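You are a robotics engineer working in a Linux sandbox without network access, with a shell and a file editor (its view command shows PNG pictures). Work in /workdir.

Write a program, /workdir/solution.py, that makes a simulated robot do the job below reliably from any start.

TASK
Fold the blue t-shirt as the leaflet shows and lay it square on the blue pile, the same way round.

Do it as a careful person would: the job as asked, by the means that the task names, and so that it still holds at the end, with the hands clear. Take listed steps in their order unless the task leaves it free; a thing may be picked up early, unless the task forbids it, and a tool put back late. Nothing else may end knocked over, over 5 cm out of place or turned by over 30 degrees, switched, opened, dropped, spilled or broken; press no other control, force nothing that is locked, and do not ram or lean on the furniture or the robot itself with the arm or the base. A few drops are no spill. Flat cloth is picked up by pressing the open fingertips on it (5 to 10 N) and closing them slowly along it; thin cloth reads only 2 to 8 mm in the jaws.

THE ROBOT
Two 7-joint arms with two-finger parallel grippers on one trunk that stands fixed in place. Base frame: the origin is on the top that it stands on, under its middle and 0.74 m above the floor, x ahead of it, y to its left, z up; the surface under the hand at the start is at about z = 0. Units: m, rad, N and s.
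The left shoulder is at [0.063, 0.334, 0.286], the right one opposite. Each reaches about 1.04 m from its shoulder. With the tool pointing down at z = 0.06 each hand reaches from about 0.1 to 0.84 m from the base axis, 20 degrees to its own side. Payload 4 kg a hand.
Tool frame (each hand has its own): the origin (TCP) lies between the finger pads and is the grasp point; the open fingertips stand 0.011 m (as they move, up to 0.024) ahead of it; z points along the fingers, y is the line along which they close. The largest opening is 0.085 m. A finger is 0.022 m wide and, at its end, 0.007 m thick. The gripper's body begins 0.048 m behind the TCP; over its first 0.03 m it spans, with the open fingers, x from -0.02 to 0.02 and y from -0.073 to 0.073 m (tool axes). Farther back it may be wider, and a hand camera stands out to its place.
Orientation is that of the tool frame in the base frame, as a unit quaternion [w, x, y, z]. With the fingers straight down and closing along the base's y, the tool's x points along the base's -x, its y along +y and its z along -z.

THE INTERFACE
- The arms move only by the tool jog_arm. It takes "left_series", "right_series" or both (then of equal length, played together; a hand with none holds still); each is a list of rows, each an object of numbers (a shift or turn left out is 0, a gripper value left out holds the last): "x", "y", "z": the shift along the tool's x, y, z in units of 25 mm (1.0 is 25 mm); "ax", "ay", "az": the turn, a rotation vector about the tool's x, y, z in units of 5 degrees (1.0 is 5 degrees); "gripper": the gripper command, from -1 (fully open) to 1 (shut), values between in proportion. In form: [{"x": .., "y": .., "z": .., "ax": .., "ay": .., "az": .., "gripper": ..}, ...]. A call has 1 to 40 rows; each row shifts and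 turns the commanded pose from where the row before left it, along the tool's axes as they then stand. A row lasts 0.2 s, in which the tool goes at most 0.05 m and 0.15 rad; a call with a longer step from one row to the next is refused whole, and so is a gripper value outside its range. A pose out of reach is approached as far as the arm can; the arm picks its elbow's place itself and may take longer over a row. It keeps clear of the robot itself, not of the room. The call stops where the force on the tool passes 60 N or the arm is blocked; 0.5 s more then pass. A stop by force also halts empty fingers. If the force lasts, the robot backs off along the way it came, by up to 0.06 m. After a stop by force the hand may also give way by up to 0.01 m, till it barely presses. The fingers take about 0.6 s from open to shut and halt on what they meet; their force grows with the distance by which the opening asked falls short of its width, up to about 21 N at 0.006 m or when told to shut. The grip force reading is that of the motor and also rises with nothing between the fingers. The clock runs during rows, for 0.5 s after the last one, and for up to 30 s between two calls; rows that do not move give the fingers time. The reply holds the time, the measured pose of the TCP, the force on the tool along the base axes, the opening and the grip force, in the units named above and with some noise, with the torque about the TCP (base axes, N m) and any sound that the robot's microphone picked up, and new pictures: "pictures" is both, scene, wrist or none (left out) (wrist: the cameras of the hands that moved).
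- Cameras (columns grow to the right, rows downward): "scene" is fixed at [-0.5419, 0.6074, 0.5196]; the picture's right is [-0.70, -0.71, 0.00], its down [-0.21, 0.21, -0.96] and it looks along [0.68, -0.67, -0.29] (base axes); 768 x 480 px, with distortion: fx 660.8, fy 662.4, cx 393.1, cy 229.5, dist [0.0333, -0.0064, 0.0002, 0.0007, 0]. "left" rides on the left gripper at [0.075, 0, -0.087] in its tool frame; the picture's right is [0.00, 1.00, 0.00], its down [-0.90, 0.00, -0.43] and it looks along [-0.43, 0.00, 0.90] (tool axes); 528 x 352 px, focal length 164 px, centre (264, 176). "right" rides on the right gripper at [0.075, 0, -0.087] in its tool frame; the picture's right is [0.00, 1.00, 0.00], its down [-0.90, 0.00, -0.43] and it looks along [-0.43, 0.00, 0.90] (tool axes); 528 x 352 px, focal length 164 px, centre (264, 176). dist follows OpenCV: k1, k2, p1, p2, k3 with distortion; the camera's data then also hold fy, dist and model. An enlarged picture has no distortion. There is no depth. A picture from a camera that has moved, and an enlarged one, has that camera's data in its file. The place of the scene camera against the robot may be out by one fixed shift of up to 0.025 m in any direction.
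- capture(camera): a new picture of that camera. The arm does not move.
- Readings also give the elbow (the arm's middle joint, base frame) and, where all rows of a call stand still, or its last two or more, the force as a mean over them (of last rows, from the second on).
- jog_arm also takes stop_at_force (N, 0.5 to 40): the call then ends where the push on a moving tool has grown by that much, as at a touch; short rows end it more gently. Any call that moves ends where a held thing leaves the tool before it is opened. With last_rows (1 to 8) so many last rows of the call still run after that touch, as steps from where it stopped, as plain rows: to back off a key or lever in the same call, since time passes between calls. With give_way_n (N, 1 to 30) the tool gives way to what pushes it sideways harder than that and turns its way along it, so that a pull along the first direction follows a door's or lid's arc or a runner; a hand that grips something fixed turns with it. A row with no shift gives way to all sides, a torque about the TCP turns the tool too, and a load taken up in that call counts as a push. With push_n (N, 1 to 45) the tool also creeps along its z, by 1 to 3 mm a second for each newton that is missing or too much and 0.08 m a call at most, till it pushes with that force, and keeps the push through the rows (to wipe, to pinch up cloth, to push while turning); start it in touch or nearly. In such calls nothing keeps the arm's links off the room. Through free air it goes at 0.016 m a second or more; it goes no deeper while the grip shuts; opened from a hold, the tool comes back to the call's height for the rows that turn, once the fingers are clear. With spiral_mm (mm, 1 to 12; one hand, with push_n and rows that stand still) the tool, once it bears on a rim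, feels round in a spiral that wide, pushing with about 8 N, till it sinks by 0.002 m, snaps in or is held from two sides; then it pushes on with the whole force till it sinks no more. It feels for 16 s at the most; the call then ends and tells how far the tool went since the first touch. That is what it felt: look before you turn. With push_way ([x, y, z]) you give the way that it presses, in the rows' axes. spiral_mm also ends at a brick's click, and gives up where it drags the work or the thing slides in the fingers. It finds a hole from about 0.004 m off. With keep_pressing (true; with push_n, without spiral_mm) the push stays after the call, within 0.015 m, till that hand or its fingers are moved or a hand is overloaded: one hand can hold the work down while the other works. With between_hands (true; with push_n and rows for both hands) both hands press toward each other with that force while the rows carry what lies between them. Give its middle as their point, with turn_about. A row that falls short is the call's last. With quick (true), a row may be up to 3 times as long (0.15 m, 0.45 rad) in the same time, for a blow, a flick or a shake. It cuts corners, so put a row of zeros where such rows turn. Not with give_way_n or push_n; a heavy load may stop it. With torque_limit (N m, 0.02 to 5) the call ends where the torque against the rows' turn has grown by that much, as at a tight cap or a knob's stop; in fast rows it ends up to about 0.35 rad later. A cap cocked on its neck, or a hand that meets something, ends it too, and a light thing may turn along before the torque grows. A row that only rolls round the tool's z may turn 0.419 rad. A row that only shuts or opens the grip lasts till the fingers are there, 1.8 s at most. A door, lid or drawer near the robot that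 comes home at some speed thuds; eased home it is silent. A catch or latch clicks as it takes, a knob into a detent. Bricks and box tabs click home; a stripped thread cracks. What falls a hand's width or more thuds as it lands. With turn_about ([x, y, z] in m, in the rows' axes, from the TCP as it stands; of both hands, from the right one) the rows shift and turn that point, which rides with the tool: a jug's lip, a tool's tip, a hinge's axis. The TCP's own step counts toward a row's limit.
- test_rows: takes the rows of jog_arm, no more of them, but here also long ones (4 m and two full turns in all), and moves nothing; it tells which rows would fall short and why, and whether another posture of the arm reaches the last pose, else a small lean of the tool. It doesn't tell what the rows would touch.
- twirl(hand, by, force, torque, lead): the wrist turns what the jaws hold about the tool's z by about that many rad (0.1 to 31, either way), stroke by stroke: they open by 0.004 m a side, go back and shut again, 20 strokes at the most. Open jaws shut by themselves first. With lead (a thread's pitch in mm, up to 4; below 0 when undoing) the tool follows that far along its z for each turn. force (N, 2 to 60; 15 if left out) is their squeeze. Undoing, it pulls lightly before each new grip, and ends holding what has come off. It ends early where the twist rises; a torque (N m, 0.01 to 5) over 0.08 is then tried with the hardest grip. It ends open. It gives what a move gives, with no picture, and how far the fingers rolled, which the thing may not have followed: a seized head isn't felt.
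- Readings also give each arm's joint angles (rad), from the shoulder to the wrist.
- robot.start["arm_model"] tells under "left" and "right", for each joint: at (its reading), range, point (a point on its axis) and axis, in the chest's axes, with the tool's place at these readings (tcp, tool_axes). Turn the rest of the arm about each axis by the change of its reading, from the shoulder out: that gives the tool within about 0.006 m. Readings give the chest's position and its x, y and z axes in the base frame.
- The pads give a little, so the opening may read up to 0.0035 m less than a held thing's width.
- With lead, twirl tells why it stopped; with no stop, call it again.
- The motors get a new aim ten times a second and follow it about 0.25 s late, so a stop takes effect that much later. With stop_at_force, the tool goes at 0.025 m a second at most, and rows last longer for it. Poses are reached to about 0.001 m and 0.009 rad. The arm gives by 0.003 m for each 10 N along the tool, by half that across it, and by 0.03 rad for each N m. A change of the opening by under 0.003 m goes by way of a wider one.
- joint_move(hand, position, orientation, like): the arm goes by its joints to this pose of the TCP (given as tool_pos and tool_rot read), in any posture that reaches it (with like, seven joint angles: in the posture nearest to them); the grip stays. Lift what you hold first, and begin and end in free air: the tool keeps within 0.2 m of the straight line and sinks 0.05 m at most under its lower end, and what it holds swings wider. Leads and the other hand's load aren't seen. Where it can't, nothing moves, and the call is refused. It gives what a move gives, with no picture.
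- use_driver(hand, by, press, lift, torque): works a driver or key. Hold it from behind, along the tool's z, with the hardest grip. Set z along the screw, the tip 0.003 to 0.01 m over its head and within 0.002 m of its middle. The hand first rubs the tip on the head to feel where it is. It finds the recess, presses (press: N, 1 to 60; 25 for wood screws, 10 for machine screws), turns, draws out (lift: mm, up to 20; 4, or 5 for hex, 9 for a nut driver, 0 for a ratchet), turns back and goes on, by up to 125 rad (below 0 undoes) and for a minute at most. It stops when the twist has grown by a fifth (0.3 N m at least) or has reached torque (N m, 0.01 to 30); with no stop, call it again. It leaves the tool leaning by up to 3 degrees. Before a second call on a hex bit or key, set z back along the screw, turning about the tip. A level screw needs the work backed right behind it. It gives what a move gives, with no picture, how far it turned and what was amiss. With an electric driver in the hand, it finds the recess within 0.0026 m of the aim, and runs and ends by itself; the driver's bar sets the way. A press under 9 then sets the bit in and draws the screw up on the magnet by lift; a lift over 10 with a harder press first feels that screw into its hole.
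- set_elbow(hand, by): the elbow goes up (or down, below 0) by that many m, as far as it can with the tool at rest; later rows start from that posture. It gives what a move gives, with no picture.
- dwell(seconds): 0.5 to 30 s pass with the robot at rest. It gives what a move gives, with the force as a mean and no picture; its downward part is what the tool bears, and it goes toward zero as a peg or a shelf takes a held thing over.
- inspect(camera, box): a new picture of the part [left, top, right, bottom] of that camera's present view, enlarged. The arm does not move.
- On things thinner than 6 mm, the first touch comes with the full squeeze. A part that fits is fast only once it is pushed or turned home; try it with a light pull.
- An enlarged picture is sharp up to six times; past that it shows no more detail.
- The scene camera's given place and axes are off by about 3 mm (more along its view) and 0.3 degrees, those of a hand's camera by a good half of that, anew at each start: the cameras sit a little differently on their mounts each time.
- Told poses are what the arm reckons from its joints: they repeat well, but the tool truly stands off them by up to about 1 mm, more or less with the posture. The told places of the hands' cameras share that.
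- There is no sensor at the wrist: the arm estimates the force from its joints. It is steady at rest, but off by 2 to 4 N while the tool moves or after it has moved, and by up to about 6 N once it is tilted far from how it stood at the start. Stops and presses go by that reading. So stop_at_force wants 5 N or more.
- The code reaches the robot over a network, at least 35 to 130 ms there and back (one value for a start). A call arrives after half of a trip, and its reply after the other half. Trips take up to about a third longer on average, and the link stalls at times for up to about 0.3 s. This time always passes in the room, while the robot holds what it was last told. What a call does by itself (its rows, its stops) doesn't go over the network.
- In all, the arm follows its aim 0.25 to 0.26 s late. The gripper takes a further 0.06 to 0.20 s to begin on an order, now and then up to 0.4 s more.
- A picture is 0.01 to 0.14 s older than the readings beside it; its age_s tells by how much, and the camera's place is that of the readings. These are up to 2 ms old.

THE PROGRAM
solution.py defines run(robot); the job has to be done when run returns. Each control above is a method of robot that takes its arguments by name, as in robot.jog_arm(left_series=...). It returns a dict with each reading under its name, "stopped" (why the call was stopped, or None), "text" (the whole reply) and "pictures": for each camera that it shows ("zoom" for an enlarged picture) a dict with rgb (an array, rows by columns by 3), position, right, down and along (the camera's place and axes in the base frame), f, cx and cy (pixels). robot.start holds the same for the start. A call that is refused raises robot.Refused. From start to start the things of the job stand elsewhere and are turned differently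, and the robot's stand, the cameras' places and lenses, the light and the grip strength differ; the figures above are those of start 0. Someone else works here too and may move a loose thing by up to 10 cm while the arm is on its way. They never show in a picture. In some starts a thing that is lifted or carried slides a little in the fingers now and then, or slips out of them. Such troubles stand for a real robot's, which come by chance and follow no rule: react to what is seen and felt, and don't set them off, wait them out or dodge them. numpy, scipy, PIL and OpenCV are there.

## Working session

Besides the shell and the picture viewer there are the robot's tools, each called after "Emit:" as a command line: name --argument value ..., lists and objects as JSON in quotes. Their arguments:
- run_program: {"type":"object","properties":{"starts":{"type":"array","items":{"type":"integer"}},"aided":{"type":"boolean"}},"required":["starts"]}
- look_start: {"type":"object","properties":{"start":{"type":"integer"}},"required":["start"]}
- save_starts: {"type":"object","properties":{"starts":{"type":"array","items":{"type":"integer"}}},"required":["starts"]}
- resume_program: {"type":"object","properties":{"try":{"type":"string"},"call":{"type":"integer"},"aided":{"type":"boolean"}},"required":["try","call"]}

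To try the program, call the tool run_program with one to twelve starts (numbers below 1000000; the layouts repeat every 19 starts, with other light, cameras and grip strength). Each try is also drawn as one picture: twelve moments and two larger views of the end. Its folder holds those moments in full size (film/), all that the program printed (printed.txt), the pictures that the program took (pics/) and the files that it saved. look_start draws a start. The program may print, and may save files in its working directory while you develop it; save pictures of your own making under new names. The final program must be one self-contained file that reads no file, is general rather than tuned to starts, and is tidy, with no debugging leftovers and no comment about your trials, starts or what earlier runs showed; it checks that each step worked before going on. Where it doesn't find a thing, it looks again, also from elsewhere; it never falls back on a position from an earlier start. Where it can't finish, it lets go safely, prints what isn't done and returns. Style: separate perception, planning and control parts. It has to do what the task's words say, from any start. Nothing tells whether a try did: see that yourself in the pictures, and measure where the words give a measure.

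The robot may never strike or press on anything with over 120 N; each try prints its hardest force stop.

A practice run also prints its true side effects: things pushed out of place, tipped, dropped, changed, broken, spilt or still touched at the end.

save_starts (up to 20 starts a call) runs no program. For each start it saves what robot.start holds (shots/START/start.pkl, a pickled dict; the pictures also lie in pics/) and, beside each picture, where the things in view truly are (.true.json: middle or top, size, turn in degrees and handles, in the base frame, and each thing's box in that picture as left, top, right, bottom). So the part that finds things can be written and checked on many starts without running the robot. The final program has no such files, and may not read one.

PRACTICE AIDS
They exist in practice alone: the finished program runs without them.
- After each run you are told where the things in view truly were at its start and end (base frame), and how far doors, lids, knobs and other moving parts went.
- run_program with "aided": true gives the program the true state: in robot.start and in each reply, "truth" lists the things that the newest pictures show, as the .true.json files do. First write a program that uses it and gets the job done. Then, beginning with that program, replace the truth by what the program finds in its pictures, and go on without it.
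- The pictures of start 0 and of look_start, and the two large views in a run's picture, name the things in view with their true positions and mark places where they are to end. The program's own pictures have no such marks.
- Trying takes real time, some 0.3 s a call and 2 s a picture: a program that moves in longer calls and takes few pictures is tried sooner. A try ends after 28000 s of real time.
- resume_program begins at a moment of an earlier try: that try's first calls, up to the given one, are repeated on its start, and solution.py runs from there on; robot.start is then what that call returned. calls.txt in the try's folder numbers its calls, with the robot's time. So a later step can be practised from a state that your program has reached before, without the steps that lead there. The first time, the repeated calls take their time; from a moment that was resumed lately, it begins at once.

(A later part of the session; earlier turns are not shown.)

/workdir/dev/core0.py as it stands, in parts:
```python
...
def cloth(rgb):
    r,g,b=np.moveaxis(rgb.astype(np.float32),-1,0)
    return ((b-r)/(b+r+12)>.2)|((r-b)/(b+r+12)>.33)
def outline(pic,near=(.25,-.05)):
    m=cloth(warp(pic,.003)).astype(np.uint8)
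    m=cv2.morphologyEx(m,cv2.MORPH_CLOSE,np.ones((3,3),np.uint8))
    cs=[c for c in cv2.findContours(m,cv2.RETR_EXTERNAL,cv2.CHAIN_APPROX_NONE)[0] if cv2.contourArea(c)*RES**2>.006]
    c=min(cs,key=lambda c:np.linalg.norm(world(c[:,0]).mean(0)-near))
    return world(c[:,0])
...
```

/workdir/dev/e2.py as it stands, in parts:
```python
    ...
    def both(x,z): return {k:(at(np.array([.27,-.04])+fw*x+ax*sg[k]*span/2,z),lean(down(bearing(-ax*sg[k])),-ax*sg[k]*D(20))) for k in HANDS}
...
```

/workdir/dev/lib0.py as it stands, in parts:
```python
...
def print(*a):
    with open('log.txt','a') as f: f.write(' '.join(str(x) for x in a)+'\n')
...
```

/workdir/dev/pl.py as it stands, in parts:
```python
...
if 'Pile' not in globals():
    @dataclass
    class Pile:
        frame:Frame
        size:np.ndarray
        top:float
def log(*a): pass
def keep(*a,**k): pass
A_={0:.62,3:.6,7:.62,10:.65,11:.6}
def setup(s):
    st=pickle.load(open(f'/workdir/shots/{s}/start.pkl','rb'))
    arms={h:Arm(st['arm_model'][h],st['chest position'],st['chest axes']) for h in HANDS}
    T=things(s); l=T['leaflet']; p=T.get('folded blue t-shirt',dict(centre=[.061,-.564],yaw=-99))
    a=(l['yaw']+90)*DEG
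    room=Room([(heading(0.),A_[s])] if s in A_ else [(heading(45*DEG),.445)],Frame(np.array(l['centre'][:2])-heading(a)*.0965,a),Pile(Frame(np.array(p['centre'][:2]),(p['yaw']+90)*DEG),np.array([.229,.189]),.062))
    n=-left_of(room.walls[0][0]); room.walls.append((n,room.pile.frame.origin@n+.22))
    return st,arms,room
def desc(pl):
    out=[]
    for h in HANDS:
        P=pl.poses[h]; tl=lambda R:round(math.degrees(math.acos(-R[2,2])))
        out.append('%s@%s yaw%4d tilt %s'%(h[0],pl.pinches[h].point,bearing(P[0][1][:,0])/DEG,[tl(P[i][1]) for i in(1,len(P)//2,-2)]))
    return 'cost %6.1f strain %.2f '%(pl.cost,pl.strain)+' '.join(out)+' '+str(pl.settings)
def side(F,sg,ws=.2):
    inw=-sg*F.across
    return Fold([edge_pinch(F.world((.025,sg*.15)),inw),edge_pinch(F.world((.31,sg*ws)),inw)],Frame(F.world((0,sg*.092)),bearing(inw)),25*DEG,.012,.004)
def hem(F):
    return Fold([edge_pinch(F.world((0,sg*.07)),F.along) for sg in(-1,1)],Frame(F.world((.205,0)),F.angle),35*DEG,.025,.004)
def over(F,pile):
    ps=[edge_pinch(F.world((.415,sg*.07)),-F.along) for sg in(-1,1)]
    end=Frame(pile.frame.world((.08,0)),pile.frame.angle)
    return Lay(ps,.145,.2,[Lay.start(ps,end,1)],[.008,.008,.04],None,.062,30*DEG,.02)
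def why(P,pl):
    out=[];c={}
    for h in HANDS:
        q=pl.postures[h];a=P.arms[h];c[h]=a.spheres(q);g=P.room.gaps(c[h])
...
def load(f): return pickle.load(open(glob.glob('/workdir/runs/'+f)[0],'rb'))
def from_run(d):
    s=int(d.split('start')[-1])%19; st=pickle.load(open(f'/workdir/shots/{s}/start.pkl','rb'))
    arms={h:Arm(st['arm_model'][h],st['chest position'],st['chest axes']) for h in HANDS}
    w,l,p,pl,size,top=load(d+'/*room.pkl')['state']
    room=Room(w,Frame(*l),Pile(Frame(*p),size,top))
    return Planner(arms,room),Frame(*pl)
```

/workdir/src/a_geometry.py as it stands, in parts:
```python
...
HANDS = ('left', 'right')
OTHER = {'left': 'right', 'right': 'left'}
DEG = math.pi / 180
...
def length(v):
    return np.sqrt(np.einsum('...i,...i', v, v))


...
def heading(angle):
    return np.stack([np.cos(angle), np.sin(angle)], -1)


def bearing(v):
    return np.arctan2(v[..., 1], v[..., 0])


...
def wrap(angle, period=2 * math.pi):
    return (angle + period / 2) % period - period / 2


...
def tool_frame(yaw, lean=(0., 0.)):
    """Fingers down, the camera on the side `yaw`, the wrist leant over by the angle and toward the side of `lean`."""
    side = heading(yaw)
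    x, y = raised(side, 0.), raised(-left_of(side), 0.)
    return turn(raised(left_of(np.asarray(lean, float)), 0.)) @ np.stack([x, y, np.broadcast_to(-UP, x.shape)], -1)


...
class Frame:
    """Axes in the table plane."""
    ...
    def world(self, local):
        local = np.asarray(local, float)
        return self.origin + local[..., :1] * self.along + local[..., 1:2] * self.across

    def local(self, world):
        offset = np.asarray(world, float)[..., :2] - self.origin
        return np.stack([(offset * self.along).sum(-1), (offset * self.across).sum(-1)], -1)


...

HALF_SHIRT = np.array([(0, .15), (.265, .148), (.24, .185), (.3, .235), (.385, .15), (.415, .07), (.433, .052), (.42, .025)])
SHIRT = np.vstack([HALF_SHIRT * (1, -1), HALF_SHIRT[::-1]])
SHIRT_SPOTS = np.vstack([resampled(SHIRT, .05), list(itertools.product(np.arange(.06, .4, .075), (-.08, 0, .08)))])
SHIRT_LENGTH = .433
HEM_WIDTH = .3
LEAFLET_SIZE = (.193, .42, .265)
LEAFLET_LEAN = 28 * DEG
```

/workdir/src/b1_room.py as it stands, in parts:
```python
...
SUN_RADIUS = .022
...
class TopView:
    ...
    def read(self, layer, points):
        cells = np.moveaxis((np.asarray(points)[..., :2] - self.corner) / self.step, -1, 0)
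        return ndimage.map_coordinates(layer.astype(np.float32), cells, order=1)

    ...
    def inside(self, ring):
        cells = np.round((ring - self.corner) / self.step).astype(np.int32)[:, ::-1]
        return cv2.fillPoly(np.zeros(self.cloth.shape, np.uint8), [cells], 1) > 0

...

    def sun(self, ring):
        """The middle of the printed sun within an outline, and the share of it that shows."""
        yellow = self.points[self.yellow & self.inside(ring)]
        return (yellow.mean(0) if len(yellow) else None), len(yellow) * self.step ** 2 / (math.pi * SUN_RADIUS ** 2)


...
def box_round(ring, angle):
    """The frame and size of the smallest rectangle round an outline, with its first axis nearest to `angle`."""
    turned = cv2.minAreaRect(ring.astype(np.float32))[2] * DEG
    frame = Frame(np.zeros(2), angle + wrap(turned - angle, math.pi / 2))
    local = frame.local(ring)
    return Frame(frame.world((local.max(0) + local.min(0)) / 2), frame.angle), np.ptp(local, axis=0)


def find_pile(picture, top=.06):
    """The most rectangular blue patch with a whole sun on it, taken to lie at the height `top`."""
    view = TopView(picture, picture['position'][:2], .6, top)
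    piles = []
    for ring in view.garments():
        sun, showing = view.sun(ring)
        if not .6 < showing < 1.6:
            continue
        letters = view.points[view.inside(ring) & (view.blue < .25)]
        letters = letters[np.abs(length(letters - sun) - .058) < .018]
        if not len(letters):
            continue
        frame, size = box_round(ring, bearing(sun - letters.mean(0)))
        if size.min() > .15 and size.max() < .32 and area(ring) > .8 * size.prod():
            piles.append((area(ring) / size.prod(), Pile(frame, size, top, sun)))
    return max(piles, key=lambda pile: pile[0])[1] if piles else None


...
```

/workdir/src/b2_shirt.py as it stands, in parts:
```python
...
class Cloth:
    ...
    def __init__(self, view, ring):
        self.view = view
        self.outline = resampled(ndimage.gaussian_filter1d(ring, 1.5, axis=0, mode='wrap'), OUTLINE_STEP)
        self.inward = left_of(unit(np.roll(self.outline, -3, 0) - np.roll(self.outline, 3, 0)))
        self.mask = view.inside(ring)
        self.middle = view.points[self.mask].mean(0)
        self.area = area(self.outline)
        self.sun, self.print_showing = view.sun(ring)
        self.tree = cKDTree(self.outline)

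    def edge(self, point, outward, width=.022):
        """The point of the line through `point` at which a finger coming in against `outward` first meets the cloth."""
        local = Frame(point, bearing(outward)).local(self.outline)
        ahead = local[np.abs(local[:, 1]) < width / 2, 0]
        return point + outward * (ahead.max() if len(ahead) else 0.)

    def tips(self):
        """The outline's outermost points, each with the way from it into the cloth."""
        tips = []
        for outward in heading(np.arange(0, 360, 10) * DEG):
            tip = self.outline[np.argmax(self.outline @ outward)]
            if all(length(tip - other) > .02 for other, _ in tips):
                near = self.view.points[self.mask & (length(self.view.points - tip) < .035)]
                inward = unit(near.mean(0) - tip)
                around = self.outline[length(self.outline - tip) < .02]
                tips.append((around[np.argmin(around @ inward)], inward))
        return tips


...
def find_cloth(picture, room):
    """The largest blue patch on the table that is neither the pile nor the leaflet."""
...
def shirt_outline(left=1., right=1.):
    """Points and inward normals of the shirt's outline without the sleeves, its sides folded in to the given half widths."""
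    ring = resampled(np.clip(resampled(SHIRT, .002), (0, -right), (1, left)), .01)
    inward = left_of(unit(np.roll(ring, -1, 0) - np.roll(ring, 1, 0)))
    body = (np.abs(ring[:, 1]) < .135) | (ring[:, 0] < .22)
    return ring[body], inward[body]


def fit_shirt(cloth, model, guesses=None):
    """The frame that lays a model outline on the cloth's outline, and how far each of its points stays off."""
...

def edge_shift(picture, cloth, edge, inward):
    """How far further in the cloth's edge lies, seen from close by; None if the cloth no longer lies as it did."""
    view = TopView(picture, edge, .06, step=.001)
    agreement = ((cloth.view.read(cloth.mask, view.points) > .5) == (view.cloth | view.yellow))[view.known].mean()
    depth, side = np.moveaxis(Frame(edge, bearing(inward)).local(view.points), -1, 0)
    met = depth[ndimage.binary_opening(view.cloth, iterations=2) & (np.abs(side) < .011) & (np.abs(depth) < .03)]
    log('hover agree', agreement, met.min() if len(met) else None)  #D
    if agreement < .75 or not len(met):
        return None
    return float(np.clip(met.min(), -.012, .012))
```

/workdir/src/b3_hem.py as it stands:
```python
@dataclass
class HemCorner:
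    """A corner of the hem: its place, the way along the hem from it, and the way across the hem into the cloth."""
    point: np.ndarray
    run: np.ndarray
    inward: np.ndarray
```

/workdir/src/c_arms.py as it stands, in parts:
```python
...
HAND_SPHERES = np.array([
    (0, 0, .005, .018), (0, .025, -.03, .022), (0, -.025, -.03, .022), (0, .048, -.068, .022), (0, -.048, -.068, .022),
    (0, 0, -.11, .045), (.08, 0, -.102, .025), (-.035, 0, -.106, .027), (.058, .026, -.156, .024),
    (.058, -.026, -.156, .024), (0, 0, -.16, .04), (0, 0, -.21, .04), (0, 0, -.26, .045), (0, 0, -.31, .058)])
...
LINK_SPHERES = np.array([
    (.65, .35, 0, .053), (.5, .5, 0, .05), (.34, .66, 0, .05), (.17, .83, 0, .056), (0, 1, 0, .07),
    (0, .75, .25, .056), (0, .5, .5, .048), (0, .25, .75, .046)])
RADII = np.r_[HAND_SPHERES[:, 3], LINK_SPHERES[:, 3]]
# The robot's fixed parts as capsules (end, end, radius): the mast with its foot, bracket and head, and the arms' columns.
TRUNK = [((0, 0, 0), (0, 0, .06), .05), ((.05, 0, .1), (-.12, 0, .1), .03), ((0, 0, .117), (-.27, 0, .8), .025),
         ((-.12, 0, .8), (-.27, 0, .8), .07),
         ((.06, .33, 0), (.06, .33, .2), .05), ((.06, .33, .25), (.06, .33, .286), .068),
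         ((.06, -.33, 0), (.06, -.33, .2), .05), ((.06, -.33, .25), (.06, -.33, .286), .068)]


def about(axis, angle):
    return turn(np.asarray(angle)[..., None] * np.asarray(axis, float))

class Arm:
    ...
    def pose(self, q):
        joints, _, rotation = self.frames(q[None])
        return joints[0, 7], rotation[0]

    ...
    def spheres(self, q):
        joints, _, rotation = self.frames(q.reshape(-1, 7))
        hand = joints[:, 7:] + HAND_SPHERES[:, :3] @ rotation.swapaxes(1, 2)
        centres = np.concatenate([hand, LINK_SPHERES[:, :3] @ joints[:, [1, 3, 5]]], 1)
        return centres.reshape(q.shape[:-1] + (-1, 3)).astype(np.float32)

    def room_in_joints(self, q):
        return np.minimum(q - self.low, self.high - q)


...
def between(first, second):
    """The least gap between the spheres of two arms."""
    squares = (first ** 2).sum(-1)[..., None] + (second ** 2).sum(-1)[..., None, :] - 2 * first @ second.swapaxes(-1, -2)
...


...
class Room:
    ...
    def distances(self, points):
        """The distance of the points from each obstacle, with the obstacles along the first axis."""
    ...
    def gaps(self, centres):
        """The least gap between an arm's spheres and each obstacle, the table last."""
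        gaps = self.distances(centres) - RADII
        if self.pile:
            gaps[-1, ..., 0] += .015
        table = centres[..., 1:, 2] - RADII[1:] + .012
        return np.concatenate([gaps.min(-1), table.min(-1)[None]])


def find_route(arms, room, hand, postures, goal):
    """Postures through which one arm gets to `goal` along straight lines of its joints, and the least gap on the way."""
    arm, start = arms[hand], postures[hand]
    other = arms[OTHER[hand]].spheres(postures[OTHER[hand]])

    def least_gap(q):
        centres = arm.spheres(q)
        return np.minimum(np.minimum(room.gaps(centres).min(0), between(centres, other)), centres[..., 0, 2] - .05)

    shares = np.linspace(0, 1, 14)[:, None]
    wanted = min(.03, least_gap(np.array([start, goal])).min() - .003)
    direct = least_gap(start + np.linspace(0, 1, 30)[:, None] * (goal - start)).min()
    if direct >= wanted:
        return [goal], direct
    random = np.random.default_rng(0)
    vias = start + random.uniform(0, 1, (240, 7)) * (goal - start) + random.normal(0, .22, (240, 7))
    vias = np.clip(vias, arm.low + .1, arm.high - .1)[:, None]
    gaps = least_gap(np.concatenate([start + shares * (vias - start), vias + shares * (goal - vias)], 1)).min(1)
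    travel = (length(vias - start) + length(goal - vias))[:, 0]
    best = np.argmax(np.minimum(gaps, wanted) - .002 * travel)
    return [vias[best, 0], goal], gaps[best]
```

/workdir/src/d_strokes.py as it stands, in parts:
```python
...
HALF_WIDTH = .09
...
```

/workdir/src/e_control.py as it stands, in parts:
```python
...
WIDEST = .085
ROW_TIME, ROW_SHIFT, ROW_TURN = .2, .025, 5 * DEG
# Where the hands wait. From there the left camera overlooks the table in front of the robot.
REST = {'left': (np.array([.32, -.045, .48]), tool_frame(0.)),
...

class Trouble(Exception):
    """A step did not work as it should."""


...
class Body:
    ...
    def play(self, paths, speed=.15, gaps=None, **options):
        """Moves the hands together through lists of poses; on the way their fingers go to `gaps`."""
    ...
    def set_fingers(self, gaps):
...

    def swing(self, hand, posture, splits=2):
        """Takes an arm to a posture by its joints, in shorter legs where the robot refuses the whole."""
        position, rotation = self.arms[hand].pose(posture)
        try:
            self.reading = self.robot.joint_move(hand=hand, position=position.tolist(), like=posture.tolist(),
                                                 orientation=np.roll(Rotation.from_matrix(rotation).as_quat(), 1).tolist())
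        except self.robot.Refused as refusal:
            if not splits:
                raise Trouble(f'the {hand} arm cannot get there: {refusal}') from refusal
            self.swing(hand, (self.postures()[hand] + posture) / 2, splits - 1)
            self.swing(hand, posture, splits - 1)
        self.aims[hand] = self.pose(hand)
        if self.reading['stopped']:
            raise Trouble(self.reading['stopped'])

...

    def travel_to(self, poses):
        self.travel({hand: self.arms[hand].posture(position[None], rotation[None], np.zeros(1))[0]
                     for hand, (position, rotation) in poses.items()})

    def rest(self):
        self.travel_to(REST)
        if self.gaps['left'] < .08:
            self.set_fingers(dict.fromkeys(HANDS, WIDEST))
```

View /workdir/pics/m.png

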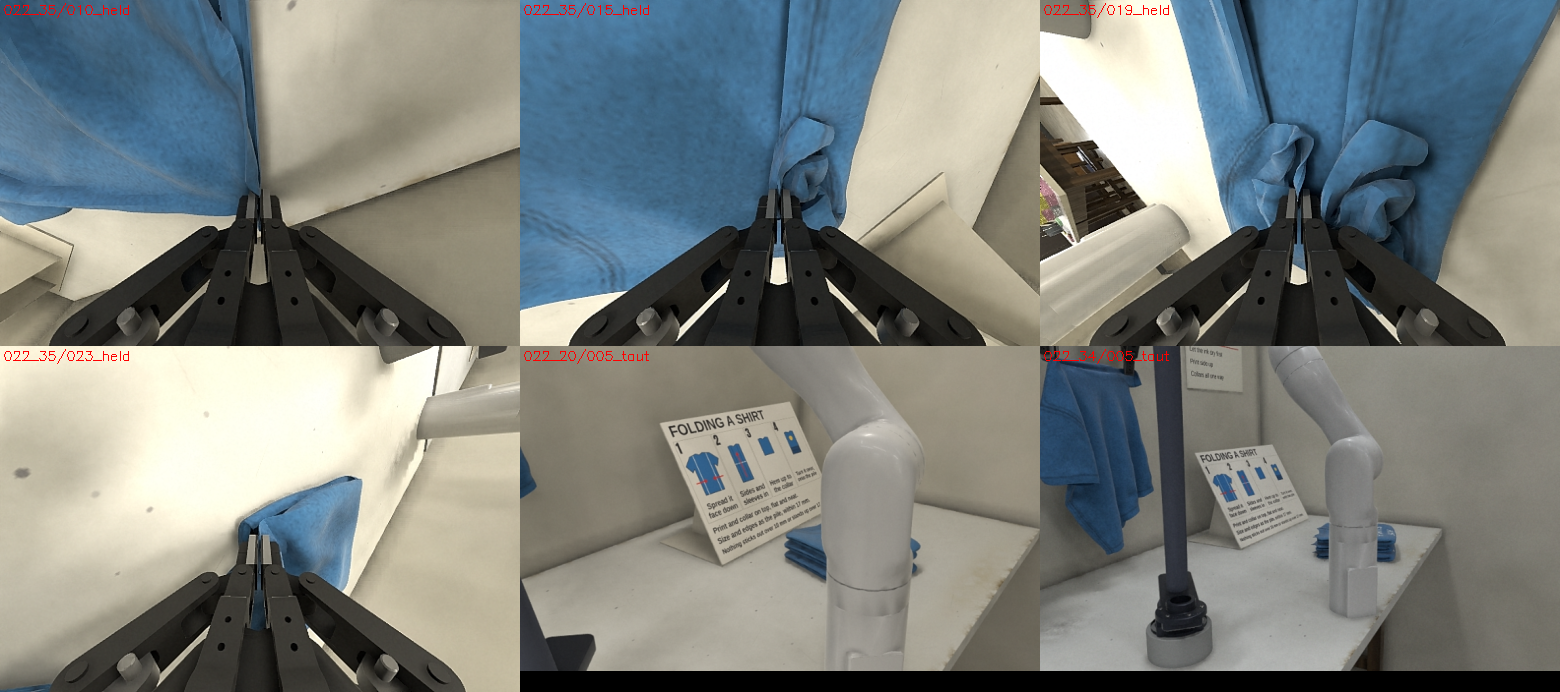

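```bash
cd /workdir; cp -r src dev/src_022; python - <<'EOF'
import re
def sub(f,a,b,cnt=1):
    s=open(f).read(); assert a in s,(f,a[:60]); open(f,'w').write(s.replace(a,b,cnt))
def cut(f,a,b,new):
    s=open(f).read(); i=s.index(a); j=s.index(b,i) if b else len(s); open(f,'w').write(s[:i]+new+s[j:])
open('dev/ed.py','w').write('''def sub(f,a,b,cnt=1):
    s=open(f).read(); assert a in s,(f,a[:60]); open(f,'w').write(s.replace(a,b,cnt))
def cut(f,a,b,new):
    s=open(f).read(); i=s.index(a); j=s.index(b,i) if b else len(s); open(f,'w').write(s[:i]+new+s[j:])
A,B1,B2,C,D,E,F=('/workdir/src/'+n for n in('a_geometry.py','b1_room.py','b2_shirt.py','c_arms.py','d_strokes.py','e_control.py','f_job.py'))
''')
exec(open('dev/ed.py').read())
import os; os.remove('src/b3_hem.py')
cut(A,'HALF_SHIRT =','SHIRT =  ' if 0 else '\nSHIRT = ','HALF_SHIRT = np.array([(0, .15), (.25, .15), (.235, .18), (.29, .225), (.362, .14), (.407, .053), (.423, .04), (.419, .02)])')
sub(A,'SHIRT_LENGTH = .433','SHIRT_LENGTH = .423\nNECK_TO_SUN = .125')

# ---- arms
sub(C,'''        return np.minimum(q - self.low, self.high - q)
''','''        return np.minimum(q - self.low, self.high - q)
''')
sub(C,'''RADII = np.r_[HAND_SPHERES[:, 3], LINK_SPHERES[:, 3]]
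''','''RADII = np.r_[HAND_SPHERES[:, 3], LINK_SPHERES[:, 3]]
# The robot picks its elbow's place itself, so the links may stray this far from their planned places.
STRAY = np.r_[np.zeros(len(HAND_SPHERES)), .025 * LINK_SPHERES[:, 1]]
# Nearer than this to a joint's stop, the robot swings its elbow away.
JOINT_MARGINS = np.array([.35, .15, .35, .08, .35, .1, .35])
''')
sub(C,'''         ((.06, -.33, 0), (.06, -.33, .2), .05), ((.06, -.33, .25), (.06, -.33, .286), .068)]
''','''         ((.06, -.33, 0), (.06, -.33, .2), .05), ((.06, -.33, .25), (.06, -.33, .286), .068)]
# Where the hands wait. From there the left camera overlooks the table in front of the robot.
REST = {'left': (np.array([.32, -.045, .48]), tool_frame(0.)),
        'right': (np.array([.34, -.52, .45]), tool_frame(0., (-10 * DEG, 0.)))}
''')
sub(C,'''        gaps = self.distances(centres) - RADII
''','''        gaps = self.distances(centres) - RADII
        gaps[1:] -= STRAY
''')
cut(C,'def find_route(',None,'''def find_route(arms, room, hand, postures, goal):
    """Postures through which one arm gets to `goal` along straight lines of its joints; None if there is no free way."""
    arm, start = arms[hand], postures[hand]
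    other = arms[OTHER[hand]].spheres(postures[OTHER[hand]])

    def gaps(q):
        centres = arm.spheres(q)
        return np.concatenate([room.gaps(centres), [between(centres, other), centres[..., 0, 2] - .08]])

    def free(first, second):
        first, second = np.broadcast_arrays(first, second)
        passed = np.ones(len(first), bool)
        for count in (7, 50):
            if passed.any():
                lines = np.linspace(first[passed], second[passed], count)
                passed[passed] = (gaps(lines) >= wanted[:, None, None]).all((0, 1))
        return passed

    def travel(first, second):
        return length((second - first) * (1, 1, 1, 1, 1, 1, .4))

    wanted = np.minimum(gaps(np.array([start, goal])).min(1) - .003, .025)
    if free(start[None], goal[None])[0]:
        return [goal]
    random = np.random.default_rng(0)
    for spread in (.15, .3, .5):
        vias = start + np.clip(random.uniform(-.4, 1.4, (300, 1)) + random.normal(0, .3, (300, 7)), 0, 1) * (goal - start)
        vias = np.clip(vias + random.normal(0, spread, vias.shape), arm.low + JOINT_MARGINS, arm.high - JOINT_MARGINS)
        vias = vias[(gaps(vias) >= .025).all(0)]
        outward, homeward = free(start, vias), free(vias, goal)
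        if len(both := vias[outward & homeward]):
            return [both[np.argmin(travel(start, both) + travel(both, goal))], goal]
        pairs = np.array(list(itertools.product(vias[outward], vias[homeward]))).reshape(-1, 2, 7)
        first, second = pairs.swapaxes(0, 1)
        pairs = pairs[np.argsort(travel(start, first) + 2 * travel(first, second) + travel(second, goal))[:1500]]
        if len(pairs := pairs[free(pairs[:, 0], pairs[:, 1])]):
            return [*pairs[0], goal]
    return None


''')

# ---- control
cut(E,'# Where the hands wait.','\n\nclass Trouble','')
cut(E,'    def swing(','    def travel_to(','''    def swing(self, hand, posture):
        """Takes an arm to a posture by its joints. Where the robot will not start so near to itself, it is jogged clear."""
        position, rotation = self.arms[hand].pose(posture)
        for tries_left in (3, 2, 1, 0):
            try:
                self.reading = self.robot.joint_move(hand=hand, position=position.tolist(), like=posture.tolist(),
                                                     orientation=np.roll(Rotation.from_matrix(rotation).as_quat(), 1).tolist())
                break
            except self.robot.Refused as refusal:
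                if not tries_left:
                    raise Trouble(f'the {hand} arm cannot get there: {refusal}') from refusal
                self.play({hand: [self.arms[hand].pose(q) for q in np.linspace(self.postures()[hand], posture, 20)[1:7]]})
        self.aims[hand] = self.pose(hand)
        if self.reading['stopped']:
            raise Trouble(self.reading['stopped'])

    def travel(self, goals):
        """Takes the empty hands to postures, one after the other. If need be, one of them first gives way."""
        resting = self.reaching(REST)
        orders = [[(hand, goals[hand]) for hand in order] for order in itertools.permutations(goals)]
        detours = [[(order[-1][0], resting[order[-1][0]])] + order for order in orders]
        for choices in (orders, detours):
            if routes := [legs for legs in map(self.legs, choices) if legs is not None]:
                log('travel', [hand for hand, _ in min(routes, key=len)])  #D
                for hand, posture in min(routes, key=len):
                    self.swing(hand, posture)
                return
        raise Trouble('the arms have no free way')

    def legs(self, moves):
        postures, legs = self.postures(), []
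        for hand, goal in moves:
            apart = length(self.arms[hand].spheres(goal) - self.arms[hand].spheres(postures[hand]))
            if (apart - STRAY).max() > .01:
                route = find_route(self.arms, self.room, hand, postures, goal)
                if route is None:
                    return None
                legs += [(hand, posture) for posture in route]
                postures[hand] = goal
        return legs

    def reaching(self, poses):
        return {hand: self.arms[hand].posture(position[None], rotation[None], np.zeros(1))[0]
                for hand, (position, rotation) in poses.items()}

''')
cut(E,'    def travel_to(',None,'''    def rest(self):
        self.travel(self.reaching(REST))
        if min(self.gaps.values()) < .08:
            self.set_fingers(dict.fromkeys(HANDS, WIDEST))


''')

# ---- perception
cut(B1,'''    def sun(self, ring):''','\n\n@dataclass\nclass Pile','''    def find_print(self, region):
        """The share of the printed sun that shows in a region, and the frame at the sun that points to the collar."""
        labels, count = ndimage.label(ndimage.binary_opening(self.yellow & region, iterations=2))
        if not count:
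            return 0., None
        yellow = self.points[labels == 1 + np.argmax(np.bincount(labels.ravel())[1:])]
        sun, showing = yellow.mean(0), len(yellow) * self.step ** 2 / (math.pi * SUN_RADIUS ** 2)
        letters = self.points[ndimage.binary_erosion(region, iterations=3) & (self.blue < .25)]
        letters = letters[np.abs(length(letters - sun) - .062) < .023]
        if len(letters) * self.step ** 2 < 1e-4:
            return showing, None
        frame = Frame(sun, bearing(sun - letters.mean(0)))
        row = frame.local(letters)
        row = row[np.abs(row[:, 0] - np.median(row[:, 0])) < .018]
        if np.ptp(row[:, 1]) > .07:
            frame.angle -= np.polyfit(row[:, 1], row[:, 0], 1)[0]
        return showing, frame
''')
cut(B1,'''        sun, showing = view.sun(ring)''','        if size.min()','''        showing, printed = view.find_print(view.inside(ring))
        if not printed or not .5 < showing < 1.6:
            continue
        frame, size = box_round(ring, printed.angle)
''')
sub(B1,'Pile(frame, size, top, sun)','Pile(frame, size, top, printed.origin)')
sub(B2,'self.sun, self.print_showing = view.sun(ring)','self.sun_showing, self.print = view.find_print(self.mask)')
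cut(B2,'    def edge(self','    def tips(','''    def edge(self, point, outward, width=.022, reach=.08):
        """The point of the line through `point` at which a finger coming in against `outward` first meets the cloth."""
        ahead, side = Frame(point, bearing(outward)).local(self.outline).T
        ahead = ahead[(np.abs(side) < width / 2) & (np.abs(ahead) < reach) & (self.inward @ outward < .3)]
        return point + outward * (ahead.max() if len(ahead) else 0.)

    def outermost(self, angle):
        return self.outline[np.argmax(self.outline @ heading(angle))]

''')
sub(B2,'''        for outward in heading(np.arange(0, 360, 10) * DEG):
            tip = self.outline[np.argmax(self.outline @ outward)]
''','''        for tip in map(self.outermost, np.arange(0, 360, 10) * DEG):
''')
sub(B2,'body = (np.abs(ring[:, 1]) < .135) | (ring[:, 0] < .22)','body = (np.abs(ring[:, 1]) < .115) | (ring[:, 0] < .21)')
sub(B2,'''def edge_shift(''','''@dataclass
class Shirt:
    """A shirt that lies more or less open. Its frame is at the middle of the hem and points to the middle of the collar."""
    cloth: Cloth
    frame: Frame
    length: float
    collar_width: float
    misses: np.ndarray

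    @property
    def face_up(self):
        return self.cloth.sun_showing > .1

    def hem_corner(self, side):
        return self.cloth.outermost(self.frame.angle + math.pi - side * 38 * DEG)


def find_shirt(cloth, folded=(), guess=None):
    """Fits the shirt's shape to the cloth, with the sides `folded` taken to be folded in."""
    if cloth.print:
        guess = Frame(cloth.print.world((NECK_TO_SUN - SHIRT_LENGTH, 0)), cloth.print.angle)
    elif guess:
        guess = Frame(cloth.middle - SHIRT_LENGTH / 2 * guess.along, guess.angle)
    frame, misses = fit_shirt(cloth, shirt_outline(*(HALF_WIDTH if side in folded else 1. for side in (1, -1))), guess and [guess])
    peaks = np.array([cloth.outermost(frame.angle + side * 14 * DEG) for side in (1, -1)])
    neck = peaks.mean(0) - frame.origin
    if abs(neck @ frame.across) < .03:
        frame.angle = bearing(neck)
    hem = np.mean([cloth.edge(frame.world((0, w)), -frame.along, .006, .03) for w in (-.07, .07)], 0)
    frame.origin = hem
    return Shirt(cloth, frame, frame.local(peaks.mean(0))[0], length(peaks[0] - peaks[1]), misses)


def edge_shift(''')
sub(A,'HEM_WIDTH = .3\n','HEM_WIDTH = .3\nHALF_WIDTH = .092\n')
EOF
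cat > dev/t9.py <<'EOF'
exec(open('/workdir/dev/pl.py').read())
ims=[]
for s,n in [(s,6) for s in(20,24,26,27,30,34,35,47)]+[(20,11),(24,11),(24,16),(26,11),(26,16),(30,11),(30,16),(35,11),(35,2)]:
    P,place=from_run(f'022_start{s}'); d=load(f'022_start{s}/{n:03d}_look.pkl'); c=find_cloth(d['pic'],P.room); S=find_shirt(c); t=d['truth']['blue t-shirt']
    oc=np.array(t['own_corners'])[:2,:2]; hc=np.array([S.hem_corner(k) for k in(1,-1)])
    print(s,n,'area %.3f L %.3f collar %.3f'%(c.area,S.length,S.collar_width),np.percentile(S.misses,(50,75,90)),'corner err',length(hc[:,None]-oc).min(1),'span %.3f skew %.0f'%(length(hc[0]-hc[1]),wrap(bearing(hc[0]-hc[1])-S.frame.angle-math.pi/2)/DEG),'neck',S.frame.local(t['neck']),'sun %.2f'%c.sun_showing,c.print and S.frame.local(c.print.origin))
for s in (20,26,35):
    d=load(f'022_start{s}/*room.pkl'); print(find_pile(d['pics'][-1]))
EOF
python dev/t9.py
```

```text
20 6 area 0.096 L 0.407 collar 0.003 [0.015 0.038 0.065] corner err [0.06  0.032] span 0.198 skew 1 neck [ 0.358 -0.035] sun 0.96 [ 0.285 -0.003]
24 6 area 0.107 L 0.398 collar 0.003 [0.008 0.018 0.064] corner err [0.024 0.008] span 0.253 skew -4 neck [ 0.346 -0.051] sun 0.90 [ 0.282 -0.013]
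26 6 area 0.108 L 0.411 collar 0.003 [0.005 0.025 0.052] corner err [0.005 0.009] span 0.249 skew -6 neck [ 0.364 -0.032] sun 0.85 [ 0.291 -0.003]
27 6 area 0.107 L 0.417 collar 0.018 [0.013 0.041 0.055] corner err [0.054 0.017] span 0.185 skew 10 neck [ 0.363 -0.003] sun 1.01 [0.291 0.018]
30 6 area 0.104 L 0.404 collar 0.003 [0.006 0.022 0.061] corner err [0.038 0.006] span 0.255 skew -5 neck [ 0.361 -0.034] sun 0.94 [ 0.285 -0.003]
34 6 area 0.107 L 0.405 collar 0.006 [0.005 0.024 0.059] corner err [0.058 0.009] span 0.225 skew 0 neck [ 0.356 -0.046] sun 0.87 [ 0.288 -0.006]
35 6 area 0.114 L 0.423 collar 0.021 [0.003 0.015 0.023] corner err [0.007 0.031] span 0.249 skew -1 neck [ 0.409 -0.001] sun 0.00 None
47 6 area 0.094 L 0.397 collar 0.003 [0.015 0.046 0.067] corner err [0.037 0.005] span 0.202 skew 1 neck [ 0.34  -0.042] sun 0.93 [ 0.283 -0.004]
20 11 area 0.081 L 0.357 collar 0.003 [0.024 0.062 0.092] corner err [0.2   0.341] span 0.190 skew 5 neck [ 0.02  -0.144] sun 0.00 None
24 11 area 0.120 L 0.425 collar 0.050 [0.004 0.007 0.008] corner err [0.022 0.022] span 0.295 skew -3 neck [ 0.421 -0.005] sun 0.00 None
24 16 area 0.127 L 0.413 collar 0.071 [0.003 0.006 0.009] corner err [0.02  0.017] span 0.293 skew -4 neck [ 0.408 -0.003] sun 0.00 None
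26 11 area 0.120 L 0.420 collar 0.057 [0.002 0.003 0.007] corner err [0.021 0.01 ] span 0.280 skew 1 neck [ 0.42  -0.004] sun 0.00 None
26 16 area 0.114 L 0.432 collar 0.057 [0.004 0.009 0.01 ] corner err [0.014 0.014] span 0.272 skew -0 neck [ 0.431 -0.003] sun 0.00 None
30 11 area 0.124 L 0.419 collar 0.054 [0.002 0.005 0.009] corner err [0.021 0.044] span 0.277 skew 0 neck [ 0.42  -0.009] sun 0.00 None
30 16 area 0.136 L 0.438 collar 0.084 [0.005 0.011 0.016] corner err [0.014 0.039] span 0.281 skew 3 neck [0.439 0.002] sun 0.00 None
35 11 area 0.126 L 0.417 collar 0.089 [0.003 0.005 0.011] corner err [0.007 0.019] span 0.268 skew 2 neck [0.419 0.005] sun 0.00 None
35 2 area 0.033 L 0.421 collar 0.051 [0.178 0.231 0.246] corner err [0.104 0.1  ] span 0.177 skew 6 neck [0.402 0.051] sun 0.00 None
Pile(frame=Frame(origin=array([ 0.405, -0.401]), angle=np.float64(0.5800028630104959)), size=array([0.216, 0.178]), top=0.06, sun=array([ 0.392, -0.407]))
Pile(frame=Frame(origin=array([ 0.131, -0.54 ]), angle=np.float64(0.28053679001770176)), size=array([0.215, 0.178]), top=0.06, sun=array([ 0.117, -0.543]))
Pile(frame=Frame(origin=array([ 0.334, -0.475]), angle=np.float64(0.9097532720762078)), size=array([0.215, 0.177]), top=0.06, sun=array([ 0.324, -0.485]))
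```

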